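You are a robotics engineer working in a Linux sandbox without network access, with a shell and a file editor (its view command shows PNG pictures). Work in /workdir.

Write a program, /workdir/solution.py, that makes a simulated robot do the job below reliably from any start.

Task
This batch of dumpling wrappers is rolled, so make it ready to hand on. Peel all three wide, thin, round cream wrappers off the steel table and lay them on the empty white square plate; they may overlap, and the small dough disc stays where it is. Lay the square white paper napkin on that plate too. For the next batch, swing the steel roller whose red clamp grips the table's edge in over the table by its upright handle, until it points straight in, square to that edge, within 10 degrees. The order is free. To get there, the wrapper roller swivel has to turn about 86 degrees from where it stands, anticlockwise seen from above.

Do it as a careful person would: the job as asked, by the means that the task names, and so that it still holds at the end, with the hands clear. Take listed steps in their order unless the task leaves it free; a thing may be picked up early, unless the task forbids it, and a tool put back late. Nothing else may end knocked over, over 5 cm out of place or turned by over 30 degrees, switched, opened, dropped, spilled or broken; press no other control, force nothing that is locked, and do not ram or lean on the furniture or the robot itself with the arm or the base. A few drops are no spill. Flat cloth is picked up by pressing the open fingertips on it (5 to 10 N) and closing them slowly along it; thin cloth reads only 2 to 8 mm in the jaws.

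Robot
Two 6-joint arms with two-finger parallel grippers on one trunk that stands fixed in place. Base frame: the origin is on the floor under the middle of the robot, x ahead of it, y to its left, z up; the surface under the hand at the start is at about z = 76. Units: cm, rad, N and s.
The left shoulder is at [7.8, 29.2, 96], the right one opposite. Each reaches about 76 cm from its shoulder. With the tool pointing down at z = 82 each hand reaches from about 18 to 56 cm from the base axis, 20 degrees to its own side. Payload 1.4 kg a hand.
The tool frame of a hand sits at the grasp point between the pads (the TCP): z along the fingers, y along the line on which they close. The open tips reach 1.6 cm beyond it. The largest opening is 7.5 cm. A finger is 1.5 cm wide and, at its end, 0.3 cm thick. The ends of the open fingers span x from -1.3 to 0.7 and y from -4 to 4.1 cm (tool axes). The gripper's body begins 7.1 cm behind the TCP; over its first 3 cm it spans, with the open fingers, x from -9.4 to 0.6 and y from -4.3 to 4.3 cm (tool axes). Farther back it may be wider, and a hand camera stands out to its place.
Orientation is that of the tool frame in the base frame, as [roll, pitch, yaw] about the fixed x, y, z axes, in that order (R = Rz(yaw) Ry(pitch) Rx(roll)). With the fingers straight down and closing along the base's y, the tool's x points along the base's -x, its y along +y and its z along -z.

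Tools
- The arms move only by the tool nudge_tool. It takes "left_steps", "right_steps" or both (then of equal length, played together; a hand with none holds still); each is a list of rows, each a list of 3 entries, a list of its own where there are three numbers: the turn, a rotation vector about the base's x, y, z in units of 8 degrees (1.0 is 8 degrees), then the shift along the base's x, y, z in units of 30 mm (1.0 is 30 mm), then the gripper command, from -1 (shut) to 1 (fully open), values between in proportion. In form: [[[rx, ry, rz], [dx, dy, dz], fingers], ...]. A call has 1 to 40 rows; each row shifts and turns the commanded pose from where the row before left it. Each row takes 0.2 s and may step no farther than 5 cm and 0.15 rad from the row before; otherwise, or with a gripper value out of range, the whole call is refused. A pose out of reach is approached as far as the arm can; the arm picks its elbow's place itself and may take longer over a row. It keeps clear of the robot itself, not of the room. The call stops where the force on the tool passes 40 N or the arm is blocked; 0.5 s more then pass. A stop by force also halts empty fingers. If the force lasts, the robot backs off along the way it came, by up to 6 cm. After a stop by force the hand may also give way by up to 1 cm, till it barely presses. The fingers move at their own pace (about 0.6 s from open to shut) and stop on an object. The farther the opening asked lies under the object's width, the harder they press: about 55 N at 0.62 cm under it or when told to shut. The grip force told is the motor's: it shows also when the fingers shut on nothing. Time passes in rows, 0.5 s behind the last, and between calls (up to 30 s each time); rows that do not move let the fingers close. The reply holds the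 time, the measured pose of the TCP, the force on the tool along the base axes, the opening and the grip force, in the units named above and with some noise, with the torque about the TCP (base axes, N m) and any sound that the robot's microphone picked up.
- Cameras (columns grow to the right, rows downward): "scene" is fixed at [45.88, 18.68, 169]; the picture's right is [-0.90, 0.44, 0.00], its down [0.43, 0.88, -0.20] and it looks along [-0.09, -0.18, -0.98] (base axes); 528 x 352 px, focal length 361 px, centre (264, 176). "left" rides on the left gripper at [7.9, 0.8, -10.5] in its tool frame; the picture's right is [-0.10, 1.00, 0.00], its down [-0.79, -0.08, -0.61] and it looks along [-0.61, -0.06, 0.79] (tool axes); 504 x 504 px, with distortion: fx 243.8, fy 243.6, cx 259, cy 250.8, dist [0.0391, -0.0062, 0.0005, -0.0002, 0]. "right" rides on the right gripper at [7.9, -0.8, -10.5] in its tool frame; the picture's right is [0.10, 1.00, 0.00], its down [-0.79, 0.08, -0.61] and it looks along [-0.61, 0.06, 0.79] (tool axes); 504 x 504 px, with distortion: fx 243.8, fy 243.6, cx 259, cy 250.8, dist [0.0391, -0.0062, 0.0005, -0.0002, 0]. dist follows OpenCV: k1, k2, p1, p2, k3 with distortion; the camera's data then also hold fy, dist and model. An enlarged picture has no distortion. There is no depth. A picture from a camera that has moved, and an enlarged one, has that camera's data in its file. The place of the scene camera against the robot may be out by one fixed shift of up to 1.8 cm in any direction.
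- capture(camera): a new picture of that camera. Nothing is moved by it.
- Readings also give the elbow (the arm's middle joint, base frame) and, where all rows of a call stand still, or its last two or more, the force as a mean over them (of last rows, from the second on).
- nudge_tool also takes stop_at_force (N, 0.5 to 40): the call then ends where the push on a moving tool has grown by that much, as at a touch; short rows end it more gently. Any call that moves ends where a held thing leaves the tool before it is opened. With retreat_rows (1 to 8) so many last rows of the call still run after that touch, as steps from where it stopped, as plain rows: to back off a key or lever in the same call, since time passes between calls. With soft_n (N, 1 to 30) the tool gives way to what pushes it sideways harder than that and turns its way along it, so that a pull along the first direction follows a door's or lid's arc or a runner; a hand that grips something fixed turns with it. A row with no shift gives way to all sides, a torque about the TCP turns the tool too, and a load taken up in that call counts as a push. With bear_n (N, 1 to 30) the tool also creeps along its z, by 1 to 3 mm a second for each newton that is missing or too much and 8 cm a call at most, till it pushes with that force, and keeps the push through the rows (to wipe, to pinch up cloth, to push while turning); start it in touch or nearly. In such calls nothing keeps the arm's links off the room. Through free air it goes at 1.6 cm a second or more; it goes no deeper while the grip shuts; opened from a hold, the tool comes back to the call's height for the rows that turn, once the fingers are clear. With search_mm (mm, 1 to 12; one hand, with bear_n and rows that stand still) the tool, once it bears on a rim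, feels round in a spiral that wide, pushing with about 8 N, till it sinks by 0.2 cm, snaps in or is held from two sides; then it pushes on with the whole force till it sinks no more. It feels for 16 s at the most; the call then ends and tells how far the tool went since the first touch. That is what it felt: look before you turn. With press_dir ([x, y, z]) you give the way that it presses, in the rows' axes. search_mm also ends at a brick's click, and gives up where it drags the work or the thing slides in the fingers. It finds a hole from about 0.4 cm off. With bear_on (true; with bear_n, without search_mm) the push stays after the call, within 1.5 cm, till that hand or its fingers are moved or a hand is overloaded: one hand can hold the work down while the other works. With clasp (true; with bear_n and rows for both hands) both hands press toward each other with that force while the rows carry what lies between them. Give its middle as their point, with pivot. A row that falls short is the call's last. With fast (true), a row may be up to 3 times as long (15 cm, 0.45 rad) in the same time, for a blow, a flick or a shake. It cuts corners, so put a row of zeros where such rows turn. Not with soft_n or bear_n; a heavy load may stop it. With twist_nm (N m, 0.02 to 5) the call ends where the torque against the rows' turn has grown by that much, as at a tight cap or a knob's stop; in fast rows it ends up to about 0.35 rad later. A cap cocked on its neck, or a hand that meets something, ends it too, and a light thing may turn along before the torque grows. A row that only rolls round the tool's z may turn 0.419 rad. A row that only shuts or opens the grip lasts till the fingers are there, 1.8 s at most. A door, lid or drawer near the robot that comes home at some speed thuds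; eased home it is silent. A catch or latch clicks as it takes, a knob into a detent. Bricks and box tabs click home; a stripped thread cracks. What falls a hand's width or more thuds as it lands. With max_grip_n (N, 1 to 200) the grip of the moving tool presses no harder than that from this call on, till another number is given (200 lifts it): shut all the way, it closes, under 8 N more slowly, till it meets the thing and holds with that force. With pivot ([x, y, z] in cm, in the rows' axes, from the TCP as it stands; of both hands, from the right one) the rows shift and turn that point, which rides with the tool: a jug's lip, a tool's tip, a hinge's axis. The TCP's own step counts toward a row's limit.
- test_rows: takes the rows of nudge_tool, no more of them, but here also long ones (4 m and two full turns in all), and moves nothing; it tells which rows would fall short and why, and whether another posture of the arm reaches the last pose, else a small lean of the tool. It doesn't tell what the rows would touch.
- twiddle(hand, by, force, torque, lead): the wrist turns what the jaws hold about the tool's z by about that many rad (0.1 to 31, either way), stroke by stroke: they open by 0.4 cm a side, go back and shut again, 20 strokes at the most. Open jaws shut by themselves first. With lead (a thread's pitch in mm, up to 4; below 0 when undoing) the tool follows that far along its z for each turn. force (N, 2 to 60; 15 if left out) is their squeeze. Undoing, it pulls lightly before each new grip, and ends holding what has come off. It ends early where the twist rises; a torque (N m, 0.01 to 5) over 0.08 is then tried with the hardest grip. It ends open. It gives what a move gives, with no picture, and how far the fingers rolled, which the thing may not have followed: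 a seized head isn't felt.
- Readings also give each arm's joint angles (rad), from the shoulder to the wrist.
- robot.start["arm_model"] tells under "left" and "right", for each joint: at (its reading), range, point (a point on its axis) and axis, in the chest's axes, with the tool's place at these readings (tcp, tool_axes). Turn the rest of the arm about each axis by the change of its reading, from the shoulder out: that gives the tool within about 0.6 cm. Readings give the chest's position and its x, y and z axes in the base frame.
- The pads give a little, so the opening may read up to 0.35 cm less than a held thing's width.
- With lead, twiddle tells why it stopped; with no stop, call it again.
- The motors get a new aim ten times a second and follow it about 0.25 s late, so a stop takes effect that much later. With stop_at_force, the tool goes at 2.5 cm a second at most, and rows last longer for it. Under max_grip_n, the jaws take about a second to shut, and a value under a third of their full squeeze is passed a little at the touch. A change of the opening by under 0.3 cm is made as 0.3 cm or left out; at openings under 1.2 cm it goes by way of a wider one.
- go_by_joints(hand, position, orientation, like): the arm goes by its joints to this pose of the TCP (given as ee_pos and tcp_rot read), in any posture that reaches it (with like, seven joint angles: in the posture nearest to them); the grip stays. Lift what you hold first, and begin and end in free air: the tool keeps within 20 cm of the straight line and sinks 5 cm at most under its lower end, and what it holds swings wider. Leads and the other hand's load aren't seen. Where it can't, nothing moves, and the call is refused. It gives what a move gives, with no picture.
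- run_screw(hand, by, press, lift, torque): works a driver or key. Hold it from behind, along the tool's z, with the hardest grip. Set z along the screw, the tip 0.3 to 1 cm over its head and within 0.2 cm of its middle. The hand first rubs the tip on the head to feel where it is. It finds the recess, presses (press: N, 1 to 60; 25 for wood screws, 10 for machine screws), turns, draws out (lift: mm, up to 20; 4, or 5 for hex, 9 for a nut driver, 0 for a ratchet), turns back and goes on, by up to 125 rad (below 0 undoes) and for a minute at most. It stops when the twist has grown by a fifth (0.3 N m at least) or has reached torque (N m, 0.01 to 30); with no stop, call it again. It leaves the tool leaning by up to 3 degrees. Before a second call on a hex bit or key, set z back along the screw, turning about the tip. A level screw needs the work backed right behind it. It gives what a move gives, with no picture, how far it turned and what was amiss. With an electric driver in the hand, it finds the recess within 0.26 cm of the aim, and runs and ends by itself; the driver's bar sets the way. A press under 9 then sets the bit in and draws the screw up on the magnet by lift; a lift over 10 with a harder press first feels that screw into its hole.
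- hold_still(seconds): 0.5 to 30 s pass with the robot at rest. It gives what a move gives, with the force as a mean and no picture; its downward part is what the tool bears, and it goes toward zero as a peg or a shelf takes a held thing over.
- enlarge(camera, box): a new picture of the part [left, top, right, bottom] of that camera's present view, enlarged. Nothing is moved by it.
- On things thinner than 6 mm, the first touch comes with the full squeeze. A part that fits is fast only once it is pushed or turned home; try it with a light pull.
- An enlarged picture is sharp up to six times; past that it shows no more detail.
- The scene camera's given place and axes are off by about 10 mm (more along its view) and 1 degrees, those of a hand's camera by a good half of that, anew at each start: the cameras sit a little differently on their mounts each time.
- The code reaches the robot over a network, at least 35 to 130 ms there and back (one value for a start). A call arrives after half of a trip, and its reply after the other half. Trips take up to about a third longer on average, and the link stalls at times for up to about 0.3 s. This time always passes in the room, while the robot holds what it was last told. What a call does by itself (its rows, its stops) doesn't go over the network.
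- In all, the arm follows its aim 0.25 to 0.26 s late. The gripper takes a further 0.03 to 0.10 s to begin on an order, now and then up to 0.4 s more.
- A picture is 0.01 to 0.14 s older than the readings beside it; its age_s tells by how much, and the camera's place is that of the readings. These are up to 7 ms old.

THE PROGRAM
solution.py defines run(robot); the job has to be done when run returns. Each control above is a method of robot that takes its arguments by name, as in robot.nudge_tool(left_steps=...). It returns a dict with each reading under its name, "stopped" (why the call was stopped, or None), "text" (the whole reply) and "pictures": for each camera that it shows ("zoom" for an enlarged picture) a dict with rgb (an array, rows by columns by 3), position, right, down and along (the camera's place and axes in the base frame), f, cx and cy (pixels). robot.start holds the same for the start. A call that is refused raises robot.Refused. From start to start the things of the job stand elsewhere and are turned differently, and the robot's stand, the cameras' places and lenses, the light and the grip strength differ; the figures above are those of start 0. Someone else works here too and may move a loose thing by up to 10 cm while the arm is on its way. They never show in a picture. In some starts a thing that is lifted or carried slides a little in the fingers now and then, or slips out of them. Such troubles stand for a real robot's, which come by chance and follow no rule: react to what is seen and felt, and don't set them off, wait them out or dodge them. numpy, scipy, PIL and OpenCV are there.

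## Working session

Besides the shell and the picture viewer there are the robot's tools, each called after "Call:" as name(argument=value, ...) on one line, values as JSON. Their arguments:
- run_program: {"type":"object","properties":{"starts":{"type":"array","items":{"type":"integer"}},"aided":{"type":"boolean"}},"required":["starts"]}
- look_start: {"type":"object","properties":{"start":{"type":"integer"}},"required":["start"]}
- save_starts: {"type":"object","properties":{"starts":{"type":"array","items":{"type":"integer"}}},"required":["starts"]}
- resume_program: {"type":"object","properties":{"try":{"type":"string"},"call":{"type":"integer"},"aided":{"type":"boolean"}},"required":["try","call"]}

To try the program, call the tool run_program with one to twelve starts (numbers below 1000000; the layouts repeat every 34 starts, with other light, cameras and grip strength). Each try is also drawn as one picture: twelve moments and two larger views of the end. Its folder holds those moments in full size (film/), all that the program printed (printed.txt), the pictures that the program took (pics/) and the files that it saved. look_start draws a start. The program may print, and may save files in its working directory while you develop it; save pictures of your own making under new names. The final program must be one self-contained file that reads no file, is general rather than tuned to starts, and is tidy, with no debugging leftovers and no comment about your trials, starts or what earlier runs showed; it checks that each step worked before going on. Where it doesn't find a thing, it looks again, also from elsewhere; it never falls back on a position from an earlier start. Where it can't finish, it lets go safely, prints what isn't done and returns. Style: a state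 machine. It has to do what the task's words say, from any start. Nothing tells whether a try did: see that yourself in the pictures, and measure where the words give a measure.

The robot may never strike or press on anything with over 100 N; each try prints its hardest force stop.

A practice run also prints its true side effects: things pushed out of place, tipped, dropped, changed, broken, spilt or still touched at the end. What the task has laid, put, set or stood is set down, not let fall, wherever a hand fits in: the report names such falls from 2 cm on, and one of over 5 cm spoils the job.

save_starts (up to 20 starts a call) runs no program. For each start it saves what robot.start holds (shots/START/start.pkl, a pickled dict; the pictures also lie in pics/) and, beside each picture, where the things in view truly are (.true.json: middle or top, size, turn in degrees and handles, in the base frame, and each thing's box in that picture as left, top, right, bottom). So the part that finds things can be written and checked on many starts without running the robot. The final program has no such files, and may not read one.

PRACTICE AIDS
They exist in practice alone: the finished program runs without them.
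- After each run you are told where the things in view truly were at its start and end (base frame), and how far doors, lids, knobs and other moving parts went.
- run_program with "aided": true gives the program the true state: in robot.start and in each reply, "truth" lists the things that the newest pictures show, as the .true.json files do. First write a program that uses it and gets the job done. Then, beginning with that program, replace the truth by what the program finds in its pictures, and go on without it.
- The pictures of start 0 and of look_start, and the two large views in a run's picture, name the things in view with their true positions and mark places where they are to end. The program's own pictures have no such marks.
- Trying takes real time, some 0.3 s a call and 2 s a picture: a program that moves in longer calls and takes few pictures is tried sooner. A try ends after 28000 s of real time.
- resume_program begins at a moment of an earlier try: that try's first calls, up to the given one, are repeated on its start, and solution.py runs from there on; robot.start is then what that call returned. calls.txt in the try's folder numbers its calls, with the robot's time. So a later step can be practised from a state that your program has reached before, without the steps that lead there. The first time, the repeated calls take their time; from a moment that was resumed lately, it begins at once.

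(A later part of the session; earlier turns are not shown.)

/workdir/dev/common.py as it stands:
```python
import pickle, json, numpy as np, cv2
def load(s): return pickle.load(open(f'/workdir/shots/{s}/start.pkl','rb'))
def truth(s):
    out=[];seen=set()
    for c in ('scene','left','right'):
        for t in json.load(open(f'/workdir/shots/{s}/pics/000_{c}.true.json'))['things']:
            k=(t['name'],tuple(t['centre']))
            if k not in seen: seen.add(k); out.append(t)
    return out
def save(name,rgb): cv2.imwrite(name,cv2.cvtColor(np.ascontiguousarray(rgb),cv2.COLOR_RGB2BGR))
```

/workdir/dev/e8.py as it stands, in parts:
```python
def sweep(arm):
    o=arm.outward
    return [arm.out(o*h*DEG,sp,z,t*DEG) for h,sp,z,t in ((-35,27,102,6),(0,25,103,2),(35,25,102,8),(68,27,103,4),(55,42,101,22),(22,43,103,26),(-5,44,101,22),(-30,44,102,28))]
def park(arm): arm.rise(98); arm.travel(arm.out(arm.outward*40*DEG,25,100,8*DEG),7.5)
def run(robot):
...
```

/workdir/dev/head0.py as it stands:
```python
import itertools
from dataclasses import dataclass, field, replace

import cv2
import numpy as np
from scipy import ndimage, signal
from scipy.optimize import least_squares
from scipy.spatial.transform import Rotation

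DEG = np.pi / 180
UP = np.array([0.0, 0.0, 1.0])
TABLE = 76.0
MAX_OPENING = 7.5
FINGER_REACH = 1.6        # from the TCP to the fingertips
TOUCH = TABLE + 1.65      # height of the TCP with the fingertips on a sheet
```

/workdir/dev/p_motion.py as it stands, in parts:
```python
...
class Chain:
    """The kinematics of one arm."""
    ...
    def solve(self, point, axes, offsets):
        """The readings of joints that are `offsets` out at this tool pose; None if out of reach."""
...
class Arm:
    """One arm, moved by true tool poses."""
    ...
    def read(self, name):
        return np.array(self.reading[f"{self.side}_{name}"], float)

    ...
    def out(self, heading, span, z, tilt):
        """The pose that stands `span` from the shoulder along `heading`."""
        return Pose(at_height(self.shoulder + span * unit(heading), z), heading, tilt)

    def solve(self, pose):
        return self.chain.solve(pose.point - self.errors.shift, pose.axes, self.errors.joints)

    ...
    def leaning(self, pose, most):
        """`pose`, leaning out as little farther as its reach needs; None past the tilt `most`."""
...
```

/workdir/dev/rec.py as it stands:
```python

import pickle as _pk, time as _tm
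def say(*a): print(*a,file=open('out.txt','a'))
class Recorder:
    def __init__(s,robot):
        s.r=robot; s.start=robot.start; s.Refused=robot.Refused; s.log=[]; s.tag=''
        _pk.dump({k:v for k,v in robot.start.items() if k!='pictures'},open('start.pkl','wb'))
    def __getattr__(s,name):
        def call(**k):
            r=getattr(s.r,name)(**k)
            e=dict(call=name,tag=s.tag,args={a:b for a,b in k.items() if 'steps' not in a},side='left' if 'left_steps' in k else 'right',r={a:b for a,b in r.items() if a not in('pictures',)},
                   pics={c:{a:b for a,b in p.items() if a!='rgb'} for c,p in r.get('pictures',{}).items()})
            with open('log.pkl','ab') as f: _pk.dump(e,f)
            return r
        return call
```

```bash
cd /workdir/dev; cat vis0.py vis1.py; cat t8.py; cat t10.py; cat mont.py
```

```text
import numpy as np, cv2
def project(pic,P):
    v=np.asarray(P,float)-pic['position']
    d=v@pic['along']; dd=np.where(d>1,d,1); x=v@pic['right']/dd; y=v@pic['down']/dd
    r2=x*x+y*y; ok=(d>1)&(r2<2.6)
    if 'dist' in pic:
        k1,k2,p1,p2,k3=pic['dist']; g=1+r2*(k1+r2*(k2+r2*k3))
        x,y=x*g+2*p1*x*y+p2*(r2+2*x*x),y*g+p1*(r2+2*y*y)+2*p2*x*y
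    return np.stack([np.where(ok,pic['cx']+pic['f']*x,-99),np.where(ok,pic['cy']+pic.get('fy',pic['f'])*y,-99)],-1)
def top_view(pic,z,x0,x1,y0,y1,res):
    X,Y=np.meshgrid(np.arange(x0,x1,1/res),np.arange(y0,y1,1/res),indexing='ij')
    uv=project(pic,np.stack([X,Y,np.full_like(X,z)],-1)).astype(np.float32)
    return cv2.remap(pic['rgb'],uv[...,0],uv[...,1],cv2.INTER_LINEAR)
import numpy as np, cv2
from scipy import ndimage, signal
from vis0 import project
HAND_OUTLINE=np.array([(0,504),(0,350),(170,205),(205,205),(208,330),(305,330),(305,203),(345,203),(504,350),(504,504)])
def smooth(a,s): return cv2.GaussianBlur(a,(0,0),s)
class Top:
    def __init__(s,pic,z,centre,half,res):
        s.pic,s.z,s.res=pic,z,res
        s.origin=np.array(centre[:2],float)-half
        n=int(2*half*res); g=np.arange(n)/res
        X,Y=np.meshgrid(s.origin[0]+g,s.origin[1]+g,indexing='ij')
        uv=project(pic,np.stack([X,Y,np.full_like(X,z)],-1)).astype(np.float32)
        free=np.zeros(pic['rgb'].shape[:2],np.uint8); free[3:-3,3:-3]=1
        if 'dist' in pic: cv2.fillPoly(free,[HAND_OUTLINE],0)
        v=np.stack([X,Y,np.full_like(X,z)],-1)-pic['position']; dist=np.linalg.norm(v,axis=-1)
        s.detail=pic['f']/dist*(-v[...,2]/dist)
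        s.valid=(cv2.remap(free,uv[...,0],uv[...,1],cv2.INTER_NEAREST)>0)&(s.detail>1.6)
        src=smooth(pic['rgb'].astype(np.float32),0.7)
        s.rgb=cv2.remap(src,uv[...,0],uv[...,1],cv2.INTER_CUBIC,borderMode=cv2.BORDER_REPLICATE)
        r,g,b=np.moveaxis(np.log(np.clip(s.rgb,0,255)+25),-1,0)
        s.chan=np.stack([(r+g+b)/3,(r+g)/2-b,g-(r+b)/2],-1)
        sm=smooth(s.chan,max(0.8,0.14*res))
        gx,gy=np.gradient(sm,1/res,axis=(0,1))
        ok=s.valid&(s.rgb.min(-1)<250)
        lev=np.percentile(np.hypot(gx,gy)[ok],30,axis=0) if ok.sum()>50 else np.ones(3)
        s.lev=lev=np.maximum(lev,[0.01,0.004,0.004])
        s.grad=(gx+1j*gy)/lev*[1,1,0.7]*s.valid[...,None]
        T=(np.abs(s.grad)**2).sum(-1)
        s.power=np.sqrt(T)
        s.field=(s.grad**2).sum(-1)/(T+KNEE**2)
    def index(s,p): return (np.asarray(p)[...,:2]-s.origin)*s.res
    def at(s,a,p):
        i=s.index(p); return ndimage.map_coordinates(a,[i[...,0],i[...,1]],order=1,cval=0)
    def match(s,outline):
        t=np.roll(outline,-1,0)-np.roll(outline,1,0); n=t[:,1]-1j*t[:,0]; n=(n/np.abs(n))**2
        h=int(np.abs(outline).max()*s.res)+4; k=np.zeros((2*h+1,2*h+1),complex)
        i=np.round(outline*s.res).astype(int)+h
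        np.add.at(k,(i[:,0],i[:,1]),np.conj(n)/len(n))
        k=ndimage.gaussian_filter(k,0.2*s.res)
        return signal.fftconvolve(s.field,k[::-1,::-1],'same').real
    def peaks(s,m,n,apart):
        top=(m==ndimage.maximum_filter(m,int(apart*s.res)*2+1))&(m>0.05)&s.valid
        i=np.argwhere(top); i=i[np.argsort(-m[top])[:n]]
        return i
    def trace(s,centre,radii,slack):
        n=len(radii); a=np.arange(n)*2*np.pi/n; u=np.stack([np.cos(a),np.sin(a)],-1)
        base=u*radii[:,None]; t=np.roll(base,-1,0)-np.roll(base,1,0); nn=t[:,1]-1j*t[:,0]; nn/=np.abs(nn)
        off=np.arange(-slack,slack+1e-6,0.1)
        P=centre+base[:,None]+u[:,None]*off[None,:,None]
        f=s.at(s.field,P)*np.conj(nn**2)[:,None]
        e=f.real*(1+0.1*np.log1p(s.at(s.power,P)))
        m=len(off); cost=0.06*(np.arange(m)[:,None]-np.arange(m)[None])**2
        best=np.zeros(m); back=[]
        for k in range(2*n):
            c=best[None]-cost; b=c.argmax(1); best=c[np.arange(m),b]+e[k%n]; back.append(b)
        j=best.argmax(); path=np.zeros(n,int)
        for k in range(2*n-1,n//2-1,-1):
            if k<n+n//2: path[k%n]=j
            j=back[k][j]
        k=np.arange(n)
        return P[k,path],f.real[k,path],s.at(s.valid.astype(float),P[k,path])>0.99
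KNEE=6
ANG=np.arange(72)*2*np.pi/72
U=np.stack([np.cos(ANG),np.sin(ANG)],-1)
def radii(half,power,turn=0):
    return half/(np.abs(np.cos(ANG-turn))**power+np.abs(np.sin(ANG-turn))**power)**(1/power)
def outline(half,power,turn=0):
    a=np.arange(240)*2*np.pi/240
    r=half/(np.abs(np.cos(a))**power+np.abs(np.sin(a))**power)**(1/power)
    P=np.stack([r*np.cos(a+turn),r*np.sin(a+turn)],-1)
    return P
def find(top,half,power,n=6,scales=(0.9,1,1.1),slack=0.8):
    turns=[0] if power==2 else np.radians(np.arange(0,90,10))
    var=[(k,t) for k in scales for t in turns]
    M=np.array([top.match(outline(half*k,power,t)) for k,t in var]); m=M.max(0); out=[]
    for i in top.peaks(m,n,half*0.6):
        k,t=var[M[:,i[0],i[1]].argmax()]; c=top.origin+i/top.res
        P,e,ok=top.trace(c,radii(half*k,power,t),slack)
        if ok.mean()<0.5: continue
        inner=c+(P-c)[None]*np.linspace(0.1,0.8,8)[:,None,None]
        iv=top.at(top.valid.astype(float),inner)>0.99
        ci=np.stack([top.at(top.chan[...,j],inner)[iv] for j in range(3)],-1)
        d=(P-c)/np.linalg.norm(P-c,axis=1)[:,None]
        step=np.stack([(top.at(top.chan[...,j],P-0.6*d)-top.at(top.chan[...,j],P+0.6*d))[ok] for j in range(3)],-1)
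        out.append(dict(c=P.mean(0),P=P,ok=ok,m=m[i[0],i[1]],edge=e[ok].mean(),low=np.percentile(e[ok],25),seen=ok.mean(),k=k,t=t,
            rough=np.mean(np.abs(top.at(top.field,inner))[iv]),col=np.median(ci,0),sd=ci.std(0),step=np.median(step,0),area=cv2.contourArea(P.astype(np.float32))))
    return out
from common import *; from vis1 import *; from kin import *
from scipy.optimize import least_squares
import itertools,time
def marks(pic):
    h=pic['position'][2]-76; a=pic['along'][:2]/np.linalg.norm(pic['along'][:2])
    top=Top(pic,76,pic['position'][:2]+a*h*0.6,min(36,h*1.2),6)
    Y=top.chan[...,0]; hp=smooth(Y,1.0)-smooth(Y,9); hp/=np.sqrt(smooth(hp*hp,12))+0.012
    im=np.clip(128+45*hp,0,255).astype(np.uint8)
    mask=cv2.erode((top.valid&(top.detail>2.5)).astype(np.uint8),np.ones((13,13)))
    kp=cv2.SIFT_create(1200,contrastThreshold=0.02).detect(im,mask)
    kp=list({k.pt:cv2.KeyPoint(*k.pt,max(k.size,5),0) for k in kp}.values())
    kp,des=cv2.SIFT_create().compute(im,kp)
    return np.array([top.origin+np.array(k.pt[::-1])/top.res for k in kp]),des,im
def pair(a,b):
    d=np.linalg.norm(a[1][:,None].astype(np.float32)-b[1][None],axis=-1) if 0 else np.sqrt(np.maximum((a[1]**2).sum(1)[:,None]+(b[1]**2).sum(1)[None]-2*a[1]@b[1].T,0))
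    d[np.linalg.norm(a[0][:,None]-b[0][None],axis=-1)>9]=1e4
    j=d.argmin(1); s=np.sort(d,1); ok=(s[:,0]<0.8*s[:,1])&(s[:,0]<300)&(d.argmin(0)[j]==np.arange(len(j)))
    p,q=a[0][ok],b[0][j[ok]]
    if len(p)<8: return None
    H,m=cv2.findHomography(p,q,cv2.RANSAC,0.3)
    if H is None or m.sum()<8: return None
    return p[m[:,0]>0],q[m[:,0]>0]
for s in (20,23,2,27,31,12):
    D=pickle.load(open(f'../runs/005_start{s}/log.pkl','rb')); V=[]
    for e in D['log']:
        if 'pic' not in e: last=e['r']
        elif e['cam']=='left' and e['tag'] not in('shut','handle'): V.append((e['pic'],np.array(last['left_ee_pos']),Rot.from_euler('xyz',last['left_tcp_rot']).as_matrix()))
    t=time.time(); M=[marks(v[0]) for v in V]
    if s==20: cv2.imwrite('v.png',np.hstack([cv2.resize(M[i][2],(400,400)) for i in (1,2,4,7)]))
    for use in ([0,1,2],range(len(V))):
        prs=[(i,j,pair(M[i],M[j])) for i,j in itertools.combinations(use,2)]; prs=[p for p in prs if p[2]]
        def land(x,i,P):
            pic,p,Rt=V[i]; c=pic['position']; Q=Rot.from_rotvec(Rt@x[:3]).as_matrix(); cc=p+Q@(c-p)+Rt@x[3:6]
            r=(np.c_[P,np.full(len(P),76)]-c)@Q.T; return (cc+r*((76-cc[2])/r[:,2])[:,None])[:,:2]
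        f=lambda x:np.concatenate([(land(x,i,p)-land(x,j,q)).ravel()/np.sqrt(max(len(p),15)/15) for i,j,(p,q) in prs]+[x[:3]/0.1,x[3:]/0.5])
        o=least_squares(f,np.zeros(6),loss='soft_l1',f_scale=0.5)
        print(s,[len(p[2][0]) for p in prs],'%.2f'%o.fun.std(),np.degrees(o.x[:3]).round(1),o.x[3:].round(1),round(time.time()-t,1))
from common import *; from vis1 import *; from kin import *
from scipy.optimize import least_squares
R=pickle.load(open('t5.pkl','rb'))
for s in (20,2,31,12):
    D=pickle.load(open(f'../runs/005_start{s}/log.pkl','rb')); P=[]
    for e in D['log']:
        if 'pic' in e: e['r']=last; P.append(e)
        else: last=e['r']
    K=Kin(D['start'],'left'); obs=[]
    for f in R:
        if f['s']==s and f['name']=='W' and P[f['n']]['cam']=='left' and f['edge']>0.7 and f['step'][1]>0.04 and f['d']<8 and f['seen']>0.7:
            e=P[f['n']]; pic=e['pic']; pts=np.c_[f['P'][f['ok']][::4],np.full(len(f['P'][f['ok']][::4]),76.1)]
            obs.append((f['n'],pic['position'],pts-pic['position'],f['true'],np.array(e['r']['left_ee_pos']),Rot.from_euler('xyz',e['r']['left_tcp_rot']).as_matrix(),np.array(e['r']['left_joint angles'])[[0,1,3,4,5,6]]))
    def res(x,mode):
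        out=[]
        for n,c,rays,tr,p,Rt,q in obs:
            p0,R0,_,_=K.fk(q); p1,R1,_,_=K.fk(q+x[:6]); Q=R1@R0.T; cc=p+(p1-p0)+Q@(c-p)
            h=np.arctan2(p[1]-30,p[0]-6); Z=Rot.from_rotvec([0,0,h]).as_matrix()
            if mode=='tool': cc=cc+Rt@x[6:9]
            if mode=='base': cc=cc+x[6:9]
            if mode=='radial': cc=cc+Z@x[6:9]
            if mode=='horiz': cc=cc-(p1-p0)*[1,1,0]+Rt@x[6:9]
            if mode=='all': cc=cc-(p1-p0)+Rt@x[6:9]
            Q=Rot.from_rotvec(Rt@x[9:12]).as_matrix()@Q; cc=cc+Rt@x[12:15]
            r=rays@Q.T; X=cc+r*((76.1-cc[2])/r[:,2])[:,None]
            out.append(np.linalg.norm(X[:,:2]-tr,axis=1)-4.08)
        return np.concatenate(out+[0.15*np.r_[x[:6]/0.08,x[6:9]/2,x[9:12]/0.008,x[12:]/0.3]])
    for m in ('none','tool','base','radial','horiz','all'):
        o=least_squares(res,np.zeros(15),args=(m,)); print(s,m,'%.3f'%o.fun.std(),np.degrees(o.x[:6]).round(1),o.x[6:9].round(1),np.degrees(o.x[9:12]).round(1),o.x[12:].round(1))
import sys,cv2,numpy as np,glob,os
def mont(files,out,cols=4,size=378):
    ims=[]
    for f in files:
        im=cv2.imread(f) if isinstance(f,str) else f[1]; h,w=im.shape[:2]; k=size/max(h,w); im=cv2.resize(im,(int(w*k),int(h*k)),interpolation=cv2.INTER_AREA)
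        c=np.zeros((size,size,3),np.uint8); c[:im.shape[0],:im.shape[1]]=im
        cv2.putText(c,(f.split('/')[-3][-10:]+' '+os.path.basename(f)[:-4]) if isinstance(f,str) else f[0],(3,14),0,0.45,(0,255,255),1); ims.append(c)
    while len(ims)%cols: ims.append(np.zeros_like(ims[0]))
    cv2.imwrite(out,np.vstack([np.hstack(ims[i:i+cols]) for i in range(0,len(ims),cols)]))
if __name__=='__main__': mont(sys.argv[3:],'/workdir/dev/v.png',int(sys.argv[1]),int(sys.argv[2]))
```

```bash
cd /workdir/dev; cat e6.py; cat e4.py; python3 -c "
from common import *
s=load(0); print(s.keys()); print(s['arm_model']['left']); 
for t in truth(0): print(t)
print({k:v for k,v in s['pictures']['left'].items() if k!='rgb'})
"
```

```text
def say(*a): print(*a,file=open('out.txt','a'))
def things(robot,name,cam='scene'):
    r=robot.capture(camera=cam); return [t for t in r['truth'] if name in t['name']]
def roll(A): return np.arcsin(A.read_axes[2,1])/DEG
def st(A,tag): say(tag,A.reading['t'],A.place,'tilt %.1f roll %.2f'%(A.pose.tilt/DEG,roll(A)),'Fz',A.reading[A.side+'_force'][2],'w',A.width,A.reading[A.side+'_grasp_force'])
def rolled(A,g,r,F):
    p,ax=A.command(g,F); return p,turn_matrix(unit(g.heading)*r*DEG)@ax
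def level(A,g,F,rs):
    out=[]; base=np.arcsin(A.command(g)[1][2,1])/DEG
    A.play([rolled(A,g,rs[0]+1.5,F)])
    for r in rs:
        A.play([rolled(A,g,r,F)],dwell=1); out.append((roll(A),np.dot(A.reading[A.side+'_moment'],unit(g.heading))))
    o=np.array(out); say('  level',o.round(2).tolist())
    d=np.clip(np.diff(o[:,1]),0,None)**2; r0=(d*(o[1:,0]+o[:-1,0])/2).sum()/max(d.sum(),1e-9)
    A.skew=turn_matrix(-(g.axes.T@unit(g.heading))*(r0-base)*DEG)@A.skew if False else A.skew@turn_matrix(-(g.axes.T@unit(g.heading))*(r0-base)*DEG)
    say('  r0 %.2f base %.2f new %.2f'%(r0,base,np.arcsin(A.command(g)[1][2,1])/DEG))
def pinch(robot,A,c,name,dest,w,F,off=(0,0),zf=78.6,Fl=0,wo=None,drag=(0,0),trace=False,L=4):
    c=np.array(c); h=A.heading_to(c); u,v=unit(h),unit(h+np.pi/2); g=A.leaning(at_height(c+off[0]*u+off[1]*v,77.5),2*DEG,46*DEG)
    say('====',name,c,'w',w,'F',F,'off',off,'zf',zf,'Fl',Fl,'drag',drag,'tilt',g.tilt/DEG)
    first=not hasattr(A,'lev'); A.lev=1
    A.rise(86); A.travel(g.at(85),w); A.follow([g.at(80)])
    A.follow([g.at(77.7)],step=0.6); A.follow([g],step=0.5,press=F,dwell=1); st(A,'pressed')
    level(A,g,F,np.arange(4.5,-5,-1.5) if first else (2,0.7,-0.7,-2))
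    A.follow([g],press=F,dwell=1); st(A,'level'); robot.capture(camera='left')
    if trace:
        for o in np.arange(w-0.5,1.4,-0.5):
            A.play([],o,dwell=1); st(A,'  close %.1f'%o)
            if abs(o-3)<.3: robot.capture(camera='left')
    else: A.ease_fingers(1.5,0.5)
    A.play([],0,dwell=1); st(A,'shut'); robot.capture(camera='left')
    A.follow([g.at(77.7)],step=0.8); top=79+L+1
    A.follow([g.at(top)],step=0.8); st(A,'lift'); robot.capture(camera='left')
    h=A.heading_to(dest); u,v=unit(h),unit(h+np.pi/2); pf=at_height(dest+off[0]*u+off[1]*v,zf)
    e=A.leaning(at_height(pf+drag[0]*u+drag[1]*v,top),2*DEG,46*DEG); A.travel(e,step=2)
    f=Pose(pf,e.heading,e.tilt)
    A.follow([e.at(zf+0.75*L),f],step=0.6,dwell=1)
    if Fl: A.follow([f],step=0.5,press=Fl,dwell=1)
    st(A,'laid'); robot.capture(camera='left')
    A.ease_fingers(wo or w,0.5); st(A,'open'); robot.capture(camera='left'); A.follow([f,f.moved([0,0,3]),f.moved(-2*u+[0,0,9])],step=1)
    ts=things(robot,name,'left'); t=min(ts,key=lambda t:apart(t['centre'],dest)); say('RESULT',name,np.round(np.array(t['centre'])-dest,1),t['lies_open'],t['top_z'])
def run(robot):
    L=Arm(robot,'left'); R=Arm(robot,'right'); T=robot.start['truth']
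    W=sorted([t['centre'] for t in T if 'dumpling' in t['name']]); N=[t['centre'] for t in T if 'napkin' in t['name']][0]
    Pt=[t for t in T if 'plate' in t['name']][0]; P=np.array(Pt['centre'])
    R.rise(98); R.travel(R.out(-20*DEG,22,100,10*DEG))
    k={38.6:0,49.7:1,48.4:2,45.0:3}[P[0]]
    D=[P+3.3*unit(a*DEG) for a in (135,45,-45,-135)]
    V=[[dict(w=6,F=8,Fl=3,zf=78.4,trace=True),dict(w=6,F=8,zf=79),dict(w=5,F=8,Fl=3,zf=78.4)],
       [dict(w=6,F=8,Fl=3,zf=78.4),dict(w=5,F=8,zf=79),dict(w=6.5,F=8,zf=79.3)],
       [dict(w=5,F=8,Fl=3,zf=78.4,wo=7),dict(w=3,F=8,off=(0,2.2),drag=(0,-5),zf=79,L=6,trace=True),dict(w=3,F=8,off=(0,-2.2),drag=(0,5),zf=79,L=6)],
       [dict(w=4,F=8,off=(0,1.8),drag=(0,-4),zf=79,L=5),dict(w=7,F=8,zf=79),dict(w=4,F=8,Fl=3,zf=78.4,wo=6)]][k]
    for c,d,v in zip(W,D,V): pinch(robot,L,c,'dumpling',d,**v)
    pinch(robot,L,N,'napkin',D[3],**[dict(w=6,F=8,Fl=3,zf=78.6),dict(w=4,F=8,zf=79.5),dict(w=6,F=8,zf=79.5),dict(w=4,F=8,Fl=3,zf=78.6,wo=6)][k])
import pickle
LOG=[]
def say(*a): print(*a,file=open('out.txt','a'))
def things(robot,name,cam='scene'):
    r=robot.capture(camera=cam); return [t for t in r['truth'] if name in t['name']]
def brief(ts): return [(t['centre'],t.get('lies_open'),t.get('top_z')) for t in ts]
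def st(A,tag): say(tag,A.reading['t'],A.place,'tilt %.1f'%(A.pose.tilt/DEG),'F',A.reading[A.side+'_force'],'w',A.width,A.reading[A.side+'_grasp_force'])
def pinch(robot,A,c,d,L,w,F,dest,name,drag,zf):
    c=np.array(c); u=unit(A.heading_to(c)); g=A.leaning(at_height(c-d*u,77.5),16*DEG,46*DEG)
    say('====',name,c,'d',d,'w',w,'F',F,'drag',drag,'zf',zf,'tilt',g.tilt/DEG)
    A.rise(86); A.travel(g.at(85).moved(-3*u),w); A.follow([g.at(80)]); st(A,'above')
    A.follow([g.at(77.7)],step=0.6); A.follow([g],step=0.5,press=F,dwell=1); st(A,'pressed')
    A.ease_fingers(0.7); A.play([],0,dwell=3); st(A,'shut')
    A.follow([g.at(77.7)],step=0.8); top=78+L+1
    A.follow([g.at(top).moved(-2*u)],step=0.8); st(A,'lift'); say(brief(things(robot,name,'left')))
    u=unit(A.heading_to(dest)); pf=at_height(dest-d*u,zf)
    e=A.leaning(at_height(pf+drag*u,top),16*DEG,46*DEG); A.travel(e,step=2); robot.capture(camera='left')
    f=Pose(pf,e.heading,e.tilt)
    A.follow([e.at(zf+0.75*L),f],step=0.6,dwell=1); st(A,'laid'); robot.capture(camera='left')
    A.ease_fingers(w); A.follow([f.moved([0,0,3]),f.moved(-2*u+[0,0,9])],step=1); 
    ts=things(robot,name,'left'); t=min(ts,key=lambda t:apart(t['centre'],dest)); say('RESULT',np.round(np.array(t['centre'])-dest,1),t['lies_open'],t['top_z']); print(name[:4],d,w,F,drag,zf,'->',np.round(np.array(t['centre'])-dest,1)[:2],t['lies_open'])
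def run(robot):
    L=Arm(robot,'left'); R=Arm(robot,'right'); T=robot.start['truth']
    W=sorted([t['centre'] for t in T if 'dumpling' in t['name']]); N=[t['centre'] for t in T if 'napkin' in t['name']][0]
    P=np.array([t['centre'] for t in T if 'plate' in t['name']][0])
    R.rise(98); R.travel(R.out(-20*DEG,22,100,10*DEG))
    k=int(abs(P[1]*10))%2
    pinch(robot,L,W[0],2,6,2.5,6,P+[-2,2,0],'dumpling',4 if k else 2,79.3)
    pinch(robot,L,W[1],1.5,5.5,2.5 if k else 3.2,4,P+[2,2,0],'dumpling',4,79.3)
    pinch(robot,L,W[2],2,6,3.2,5,P+[2,-2,0],'dumpling',5,80 if k else 79.3)
    pinch(robot,L,N,3.5,8,3,6,P+[-1,-1,0],'napkin',5,79.8)
    piv=np.array([t['pivot'] for t in T if 'swivel' in t['name']][0]); a0=bearing([t['axis'] for t in T if t['name']=='wrapper roller'][0])
    L.rise(95)
    if piv[1]>5: A=L
    else: A=R; L.travel(L.out(20*DEG,25,98,10*DEG))
    arc=lambda off,tilt:[Pose(at_height(piv+27.2*unit(a),83),a+off,tilt) for a in a0+np.linspace(0,86,30)*DEG]
    for tilt,off in itertools.product((40,45,50,55),(0,10,-10,20,-20,30,-30)):
        path=arc(off*DEG,tilt*DEG)
        if all(A.reaches(p) for p in path[::3]+path[-1:]): break
    say('roller',tilt,off); g=path[0]
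    A.travel(g.moved(-7*unit(g.heading)+[0,0,12]),7.5); robot.capture(camera=A.side)
    A.follow([g.moved(-6*unit(g.heading)+[0,0,3])]); robot.capture(camera=A.side)
    A.follow([g],step=1); robot.capture(camera=A.side); st(A,'at')
    A.play([],0,dwell=5,max_grip_n=25); st(A,'grip'); robot.capture(camera=A.side)
    for i in range(0,30,6): A.follow(path[i:i+6],step=1); st(A,'arc'); say('   err',(A.place-A.aim[0]).round(1))
    robot.capture(camera=A.side); A.ease_fingers(7.5,1); g=path[-1]
    A.follow([g.moved(-6*unit(g.heading)+[0,0,4])],step=1); robot.capture(camera=A.side); A.rise(97); robot.capture(camera=A.side)
dict_keys(['stopped', 'text', 't', 'left_ee_pos', 'left_tcp_rot', 'left_force', 'left_moment', 'left_grip_width', 'left_grasp_force', 'left_joint angles', 'left_elbow', 'right_ee_pos', 'right_tcp_rot', 'right_force', 'right_moment', 'right_grip_width', 'right_grasp_force', 'right_joint angles', 'right_elbow', 'chest position', 'chest axes', 'pictures', 'arm_model'])
{'at': [0.42272, 0.44803, 0.0, 1.45281, 1.25646, 1.56504, 0.41853], 'range': [[-2.58309, 3.01942], [-1.53589, 2.05949], [0.0, 0.0], [0.03491, 3.05433], [-1.53589, 1.53589], [0.03491, 3.10669], [-2.05949, 2.05949]], 'point': [[6.0, 30.0, -4.09], [7.82, 29.18, 0.0], [7.82, 29.18, 0.0], [18.25, 24.49, 23.79], [41.17, 14.18, 21.53], [44.66, 12.61, 14.07], [41.0, 14.23, 10.6]], 'axis': [[0.0, 0.0, -1.0], [0.4102, 0.912, 0.0], [0.0, 0.0, 0.0], [0.4102, 0.912, 0.0], [0.4102, 0.912, 0.0], [0.9119, -0.4102, -0.0158], [0.0167, -0.0013, 0.9999]], 'slides': [False, False, False, False, False, False, False], 'tcp': [36.38, 14.27, -2.43], 'tool_axes': [[-0.9999, 0.0042, 0.0167], [0.0042, 1.0, 0.0012], [-0.0167, 0.0013, -0.9999]]}
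{'name': 'finished dumpling wrapper', 'centre': [59.0, 31.0, 76.1], 'corners': [[62.9, 30.5, 76.1], [59.5, 35.0, 76.1], [55.0, 31.5, 76.1], [59.1, 26.9, 76.1]], 'top_z': 76.1, 'own_corners': [[56.2, 33.9, 76.1], [56.2, 28.3, 76.1], [61.9, 28.0, 76.1], [61.8, 33.7, 76.1]], 'lies_open': 1.0, 'box': [224, 311, 258, 346]}
{'name': 'plate of wrappers', 'centre': [46.2, 14.0, 77.0], 'size': [18.8, 18.8, 2.0], 'yaw': -4.0, 'tilt': 0, 'foot_top_z': [76.0, 78.0], 'box': [217, 213, 297, 282]}
{'name': 'finished dumpling wrapper', 'centre': [47.0, 31.0, 76.1], 'corners': [[51.0, 31.0, 76.1], [47.0, 35.1, 76.1], [42.8, 31.0, 76.1], [47.6, 26.9, 76.1]], 'top_z': 76.1, 'own_corners': [[44.1, 33.9, 76.1], [44.2, 28.2, 76.1], [50.0, 28.0, 76.1], [49.9, 33.9, 76.1]], 'lies_open': 1.0, 'box': [268, 288, 302, 322]}
{'name': 'finished dumpling wrapper', 'centre': [65.0, 19.0, 76.1], 'corners': [[68.8, 17.4, 76.1], [67.0, 22.5, 76.1], [61.5, 21.1, 76.1], [62.9, 15.4, 76.1]], 'top_z': 76.1, 'own_corners': [[62.2, 22.0, 76.1], [61.9, 16.1, 76.1], [68.1, 16.5, 76.1], [68.0, 21.8, 76.1]], 'lies_open': 1.0, 'box': [181, 276, 215, 311]}
{'name': 'paper napkin', 'centre': [65.0, 2.0, 76.1], 'corners': [[70.5, -1.9, 76.0], [68.7, 7.4, 76.1], [58.9, 5.5, 76.0], [60.9, -3.7, 76.0]], 'top_z': 76.4, 'own_corners': [[58.9, 5.5, 76.0], [60.9, -3.7, 76.0], [70.5, -1.9, 76.0], [68.7, 7.4, 76.1]], 'lies_open': 1.0, 'box': [145, 205, 198, 257]}
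{'name': 'wrapper roller swivel', 'centre': [37.6, -12.1, 78.1], 'moves': 'turns', 'axis': [0.0, 0.0, 1.0], 'pivot': [37.6, -11.6, 76.0], 'now': 0.0, 'shut_open': [0.0, 360.0], 'box': [235, 127, 247, 142]}
{'name': 'wrapper roller', 'centre': [39.0, -25.6, 78.0], 'moves': 'turns', 'axis': [0.11, -0.99, 0.0], 'pivot': [37.6, -11.6, 78.0], 'now': 0.0, 'shut_open': [0.0, 360.0], 'box': [198, 77, 242, 132]}
{'name': 'wrapper roller handle', 'centre': [40.8, -38.0, 81.7], 'handles': [[40.4, -38.7, 82.2]], 'moves': 'turns', 'axis': [-0.99, -0.11, 0.0], 'pivot': [37.8, -13.6, 78.0], 'now': -0.0, 'shut_open': [0.0, 30.0]}
{'name': 'dough disc', 'centre': [45.0, -4.0, 76.5], 'corners': [[46.9, -5.0, 76.5], [45.5, -1.9, 76.5], [43.1, -2.9, 76.4], [44.0, -5.9, 76.5]], 'top_z': 76.9, 'box': [222, 168, 239, 185]}
{'name': 'dough piece', 'centre': [70.2, -17.9, 77.2], 'corners': [[71.5, -17.4, 77.2], [69.6, -16.7, 77.2], [68.9, -18.2, 76.9], [70.8, -19.1, 77.2]], 'top_z': 78.4, 'box': [115, 166, 127, 177]}
{'name': 'dough piece', 'centre': [71.5, -15.3, 77.3], 'corners': [[72.9, -15.1, 77.6], [71.4, -13.9, 77.0], [70.2, -15.4, 77.0], [71.7, -16.6, 77.5]], 'top_z': 78.5, 'box': [114, 177, 126, 189]}
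{'name': 'dough piece', 'centre': [72.9, 9.9, 77.2], 'corners': [[74.3, 10.2, 76.9], [72.2, 11.2, 76.9], [71.5, 9.7, 76.9], [73.5, 8.7, 76.9]], 'top_z': 78.5, 'box': [147, 270, 159, 280]}
{'name': 'dough piece', 'centre': [75.8, -16.7, 77.1], 'corners': [[77.0, -16.3, 76.5], [75.3, -15.4, 77.1], [74.4, -17.2, 77.2], [76.1, -18.1, 77.1]], 'top_z': 78.3, 'box': [97, 179, 109, 191]}
{'name': 'dough piece', 'centre': [74.9, -11.8, 77.2], 'corners': [[76.2, -11.2, 76.9], [74.7, -10.4, 76.9], [73.6, -12.3, 76.9], [75.0, -13.2, 76.9]], 'top_z': 78.5, 'box': [107, 195, 119, 206]}
{'name': 'dough piece', 'centre': [77.2, -22.4, 77.2], 'corners': [[78.5, -22.0, 77.2], [76.7, -21.2, 77.2], [75.9, -22.9, 77.2], [77.6, -23.7, 77.2]], 'top_z': 78.4, 'box': [83, 163, 96, 174]}
{'name': 'dough piece', 'centre': [77.9, -18.8, 77.1], 'corners': [[79.1, -19.6, 77.1], [78.7, -17.7, 77.1], [76.8, -18.2, 77.1], [77.2, -20.1, 77.1]], 'top_z': 78.2, 'box': [86, 176, 98, 187]}
{'position': array([ 28.63,  15.18, 104.27]), 'right': array([1.026e-01, 9.947e-01, 4.000e-04]), 'down': array([ 0.7969, -0.0824,  0.5985]), 'along': array([ 0.5953, -0.0611, -0.8011]), 'f': 243.8, 'cx': 259.0, 'cy': 250.8, 'fy': 243.6, 'dist': array([ 0.0391, -0.0062,  0.0005, -0.0002,  0.    ]), 'model': 'radial', 'age_s': 0.096}
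```

View /workdir/start0/pics/000_scene.png

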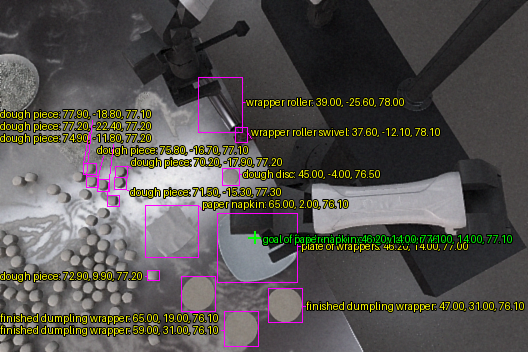

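```bash
cd /workdir/dev; cat > mock.py <<'E'
from common import *
import numpy as np
from scipy.spatial.transform import Rotation
class Mock:
    """ideal kinematic robot, for pose checks"""
    class Refused(Exception): pass
    def __init__(s,k,M):
        s.M=M; s.start=load(k); s.start['truth']=truth(k); s.r=dict(s.start); s.t=0; s.n=0
        s.ch={a:M.Chain(s.start,a) for a in('left','right')}
        s.aim={a:(np.array(s.start[a+'_ee_pos']),Rotation.from_euler('xyz',s.start[a+'_tcp_rot']).as_matrix()) for a in('left','right')}
        for c in s.ch.values(): c.limits=c.limits+[-0.069,0.069]
    def nudge_tool(s,left_steps=None,right_steps=None,**k):
        a='left' if left_steps else 'right'; rows=left_steps or right_steps; p,R=s.aim[a]; txt=''
        assert len(rows)<=40
        for t,d,g in rows:
            assert np.linalg.norm(d)*3<=5 and np.linalg.norm(t)*np.radians(8)<=0.15,(t,d)
            p=p+np.array(d)*3; R=Rotation.from_rotvec(np.array(t)*np.radians(8)).as_matrix()@R
            q=s.ch[a].solve(p,R,np.zeros(6))
            if q is None: print('MOCK out of reach',a,p.round(1)); txt='out of reach'; break
            s.r[a+'_joint angles']=np.insert(q,2,0); s.r[a+'_ee_pos']=p; s.r[a+'_tcp_rot']=Rotation.from_matrix(R).as_euler('xyz'); s.r[a+'_grip_width']=(g+1)*3.75
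        s.aim[a]=(p,R); s.t+=0.2*len(rows)+0.6; s.n+=1
        return dict(s.r,text=txt,stopped=None,t=s.t,pictures={})
    def capture(s,camera): return dict(truth=s.start['truth'],pictures={camera:s.start['pictures'][camera]})
    def test_rows(s,**k): return dict(text='every row is in reach')
E
cat > t11.py <<'E'
exec(open('head0.py').read()+open('p_motion.py').read())
from common import *
class R: start=load(0)
A=Arm(R,'left')
for z in (88,93,98,103,108):
    print('z',z)
    for span in (21,25,30,35,40,45,50,55,60):
        ok=[t for t in range(-20,70,2) if A.solve(A.out(0,span,z,t*DEG)) is not None]
        print('  ',span,(ok[0],ok[-1]) if ok else None,end='')
    print()
E
python3 t11.py
```

```text
z 88
   21 (-20, 52)   25 (-20, 56)   30 (-20, 64)   35 (-16, 68)   40 (-8, 68)   45 (0, 68)   50 (10, 68)   55 (22, 68)   60 (32, 68)
z 93
   21 (-20, 66)   25 (-20, 68)   30 (-14, 68)   35 (-8, 68)   40 (-2, 68)   45 (6, 68)   50 (14, 68)   55 (26, 68)   60 (36, 68)
z 98
   21 (-10, 68)   25 (-8, 68)   30 (-4, 68)   35 (0, 68)   40 (6, 68)   45 (12, 68)   50 (20, 68)   55 (32, 68)   60 (42, 68)
z 103
   21 (4, 68)   25 (4, 68)   30 (6, 68)   35 (8, 68)   40 (14, 68)   45 (20, 68)   50 (28, 68)   55 (38, 68)   60 (48, 68)
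z 108
   21 (18, 68)   25 (16, 68)   30 (16, 68)   35 (18, 68)   40 (22, 68)   45 (28, 68)   50 (36, 68)   55 (44, 68)   60 (54, 68)
```

```bash
cd /workdir/dev; python3 - <<'E'
s=open('e8.py').read()
s=s.replace("return [arm.out(o*h*DEG,sp,z,t*DEG) for h,sp,z,t in ((-35,27,102,6),(0,25,103,2),(35,25,102,8),(68,27,103,4),(55,42,101,22),(22,43,103,26),(-5,44,101,22),(-30,44,102,28))]",
"return [arm.leaning(arm.out(o*h*DEG,sp,z,t*DEG),50*DEG) for h,sp,z,t in ((-35,27,101,6),(0,24,101,2),(35,26,103,10),(68,27,101,4),(55,42,100,20),(22,43,103,26),(-5,44,100,20),(-30,44,102,28))]")
open('e8.py','w').write(s)
E
cat head0.py p_motion.py rec.py e8.py > ../solution.py
cat > runmock.py <<'E'
import sys,os,importlib.util,traceback
sys.path.insert(0,'/workdir/dev'); from mock import *
sp=importlib.util.spec_from_file_location('sol','/workdir/solution.py'); M=importlib.util.module_from_spec(sp); sys.modules['sol']=M; sp.loader.exec_module(M)
os.makedirs('/tmp/mk',exist_ok=True); os.chdir('/tmp/mk')
for k in map(int,sys.argv[1:]):
    r=Mock(k,M)
    try: M.run(r); print(k,'ok',round(r.t),r.n)
    except Exception as e: print(k,'FAIL',traceback.format_exc()[-500:])
E
python3 runmock.py 0 2 9 18 19 20 21 23 24 27 31 14
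```

```text
0 ok 71 31
2 ok 70 29
9 ok 71 30
18 ok 70 28
19 ok 73 31
20 ok 69 29
21 ok 69 29
23 ok 70 29
24 ok 71 29
27 ok 70 28
31 ok 70 30
14 ok 71 30
```

Call:
run_program(starts=[0], aided=true)

```text
start 0: the program ran to its end; ended at 85 s after 160 calls; force stops 0; side effects: none; picture: runs/011_start0/film.png
truly, at the start (base frame, cm): finished dumpling wrapper middle [59.0, 31.0, 76.1], its own corners [[56.2, 33.9, 76.1], [56.2, 28.3, 76.1], [61.9, 28.0, 76.1], [61.8, 33.7, 76.1]], 100% lying open; plate of wrappers middle [46.2, 14.0, 77.0], turned -4.0 degrees; finished dumpling wrapper middle [47.0, 31.0, 76.1], its own corners [[44.1, 33.9, 76.1], [44.2, 28.2, 76.1], [50.0, 28.0, 76.1], [49.9, 33.9, 76.1]], 100% lying open; finished dumpling wrapper middle [65.0, 19.0, 76.1], its own corners [[62.2, 22.0, 76.1], [61.9, 16.1, 76.1], [68.1, 16.5, 76.1], [68.0, 21.8, 76.1]], 100% lying open; paper napkin middle [65.0, 2.0, 76.1], its own corners [[58.9, 5.5, 76.0], [60.9, -3.7, 76.0], [70.5, -1.9, 76.0], [68.7, 7.4, 76.1]], 100% lying open; wrapper roller swivel middle [37.6, -12.1, 78.1], turned to 0.0 degrees (shut 0.0, open 360.0); wrapper roller middle [39.0, -25.6, 78.0], turned to 0.0 degrees (shut 0.0, open 360.0); wrapper roller handle middle [40.8, -38.0, 81.7], turned to -0.0 degrees (shut 0.0, open 30.0); dough disc middle [45.0, -4.0, 76.5]; dough piece middle [70.2, -17.9, 77.2]; dough piece middle [71.5, -15.3, 77.3]; dough piece middle [72.9, 9.9, 77.2]; dough piece middle [75.8, -16.7, 77.1]; dough piece middle [74.9, -11.8, 77.2]; dough piece middle [77.2, -22.4, 77.2]; dough piece middle [77.9, -18.8, 77.1]
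truly, at the end (base frame, cm): finished dumpling wrapper middle [59.0, 31.0, 76.1], its own corners [[56.2, 33.9, 76.1], [56.2, 28.3, 76.1], [61.9, 28.0, 76.1], [61.8, 33.7, 76.1]], 100% lying open; plate of wrappers middle [46.2, 14.0, 77.0], turned -4.0 degrees; finished dumpling wrapper middle [47.0, 31.0, 76.1], its own corners [[44.1, 33.9, 76.1], [44.2, 28.2, 76.1], [50.0, 28.0, 76.1], [49.9, 33.9, 76.1]], 100% lying open; finished dumpling wrapper middle [65.0, 19.0, 76.1], its own corners [[62.2, 22.0, 76.1], [61.9, 16.1, 76.1], [68.1, 16.5, 76.1], [68.0, 21.8, 76.1]], 100% lying open; paper napkin middle [65.0, 2.0, 76.1], its own corners [[58.9, 5.5, 76.0], [60.9, -3.7, 76.0], [70.5, -1.9, 76.0], [68.7, 7.4, 76.1]], 100% lying open; wrapper roller swivel middle [37.6, -12.1, 78.1], turned to 0.0 degrees (shut 0.0, open 360.0); wrapper roller handle middle [40.8, -38.0, 81.7], turned to -0.0 degrees (shut 0.0, open 30.0); wrapper roller middle [39.0, -25.6, 78.0], turned to 0.0 degrees (shut 0.0, open 360.0); dough disc middle [45.0, -4.0, 76.5]; dough piece middle [70.2, -17.9, 77.2]; dough piece middle [71.5, -15.3, 77.3]; dough piece middle [77.2, -22.4, 77.2]; dough piece middle [75.8, -16.7, 77.1]; dough piece middle [77.9, -18.8, 77.1]; dough piece middle [74.9, -11.8, 77.2]; dough piece middle [80.4, -21.6, 77.1]
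truly, parts that move: wrapper roller swivel turns from 0 (shut) to 360 (open) degrees: 0 at the start, 0 to 0 on the way, 0 at the end; wrapper roller turns from 0 (shut) to 360 (open) degrees: 0 at the start, 0 to 0 on the way, 0 at the end; wrapper roller handle turns from 0 (shut) to 30 (open) degrees: -0 at the start, -0 to -0 on the way, -0 at the end
```

```bash
cd /workdir; cat runs/011_start0/out.txt | tr '\n' ';'; ls runs/011_start0/pics; python3 dev/mont.py 6 270 $(ls runs/011_start0/pics/*.png | grep -v 000_)
```

```text
-35 77.6 -10 17;-35 77.6 2 19;-35 77.6 15 25;-35 87 -10 17;-35 87 2 17;-35 87 15 21;-35 100 -10 25;-35 100 2 15;-35 100 15 15;0 77.6 -10 15;0 77.6 2 15;0 77.6 15 23;0 87 -10 15;0 87 2 17;0 87 15 21;0 100 -10 25;0 100 2 15;0 100 15 15;40 77.6 -10 17;40 77.6 2 19;40 77.6 15 25;40 87 -10 19;40 87 2 19;40 87 15 21;40 100 -10 25;40 100 2 15;40 100 15 15;75 77.6 -10 17;75 77.6 2 19;75 77.6 15 25;75 87 -10 17;75 87 2 17;75 87 15 21;75 100 -10 25;75 100 2 15;75 100 15 15;000_left.json
000_left.png
000_right.json
000_right.png
000_scene.json
000_scene.png
006_scene.json
006_scene.png
008_right.json
008_right.png
011_right.json
011_right.png
013_right.json
013_right.png
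015_right.json
015_right.png
018_right.json
018_right.png
020_right.json
020_right.png
022_right.json
022_right.png
025_right.json
025_right.png
029_left.json
029_left.png
031_left.json
031_left.png
033_left.json
033_left.png
036_left.json
036_left.png
038_left.json
038_left.png
040_left.json
040_left.png
043_left.json
043_left.png
045_left.json
045_left.png
154_left.json
154_left.png
157_left.json
157_left.png
159_left.json
159_left.png
161_left.json
161_left.png
164_left.json
164_left.png
170_right.json
170_right.png
172_right.json
172_right.png
```

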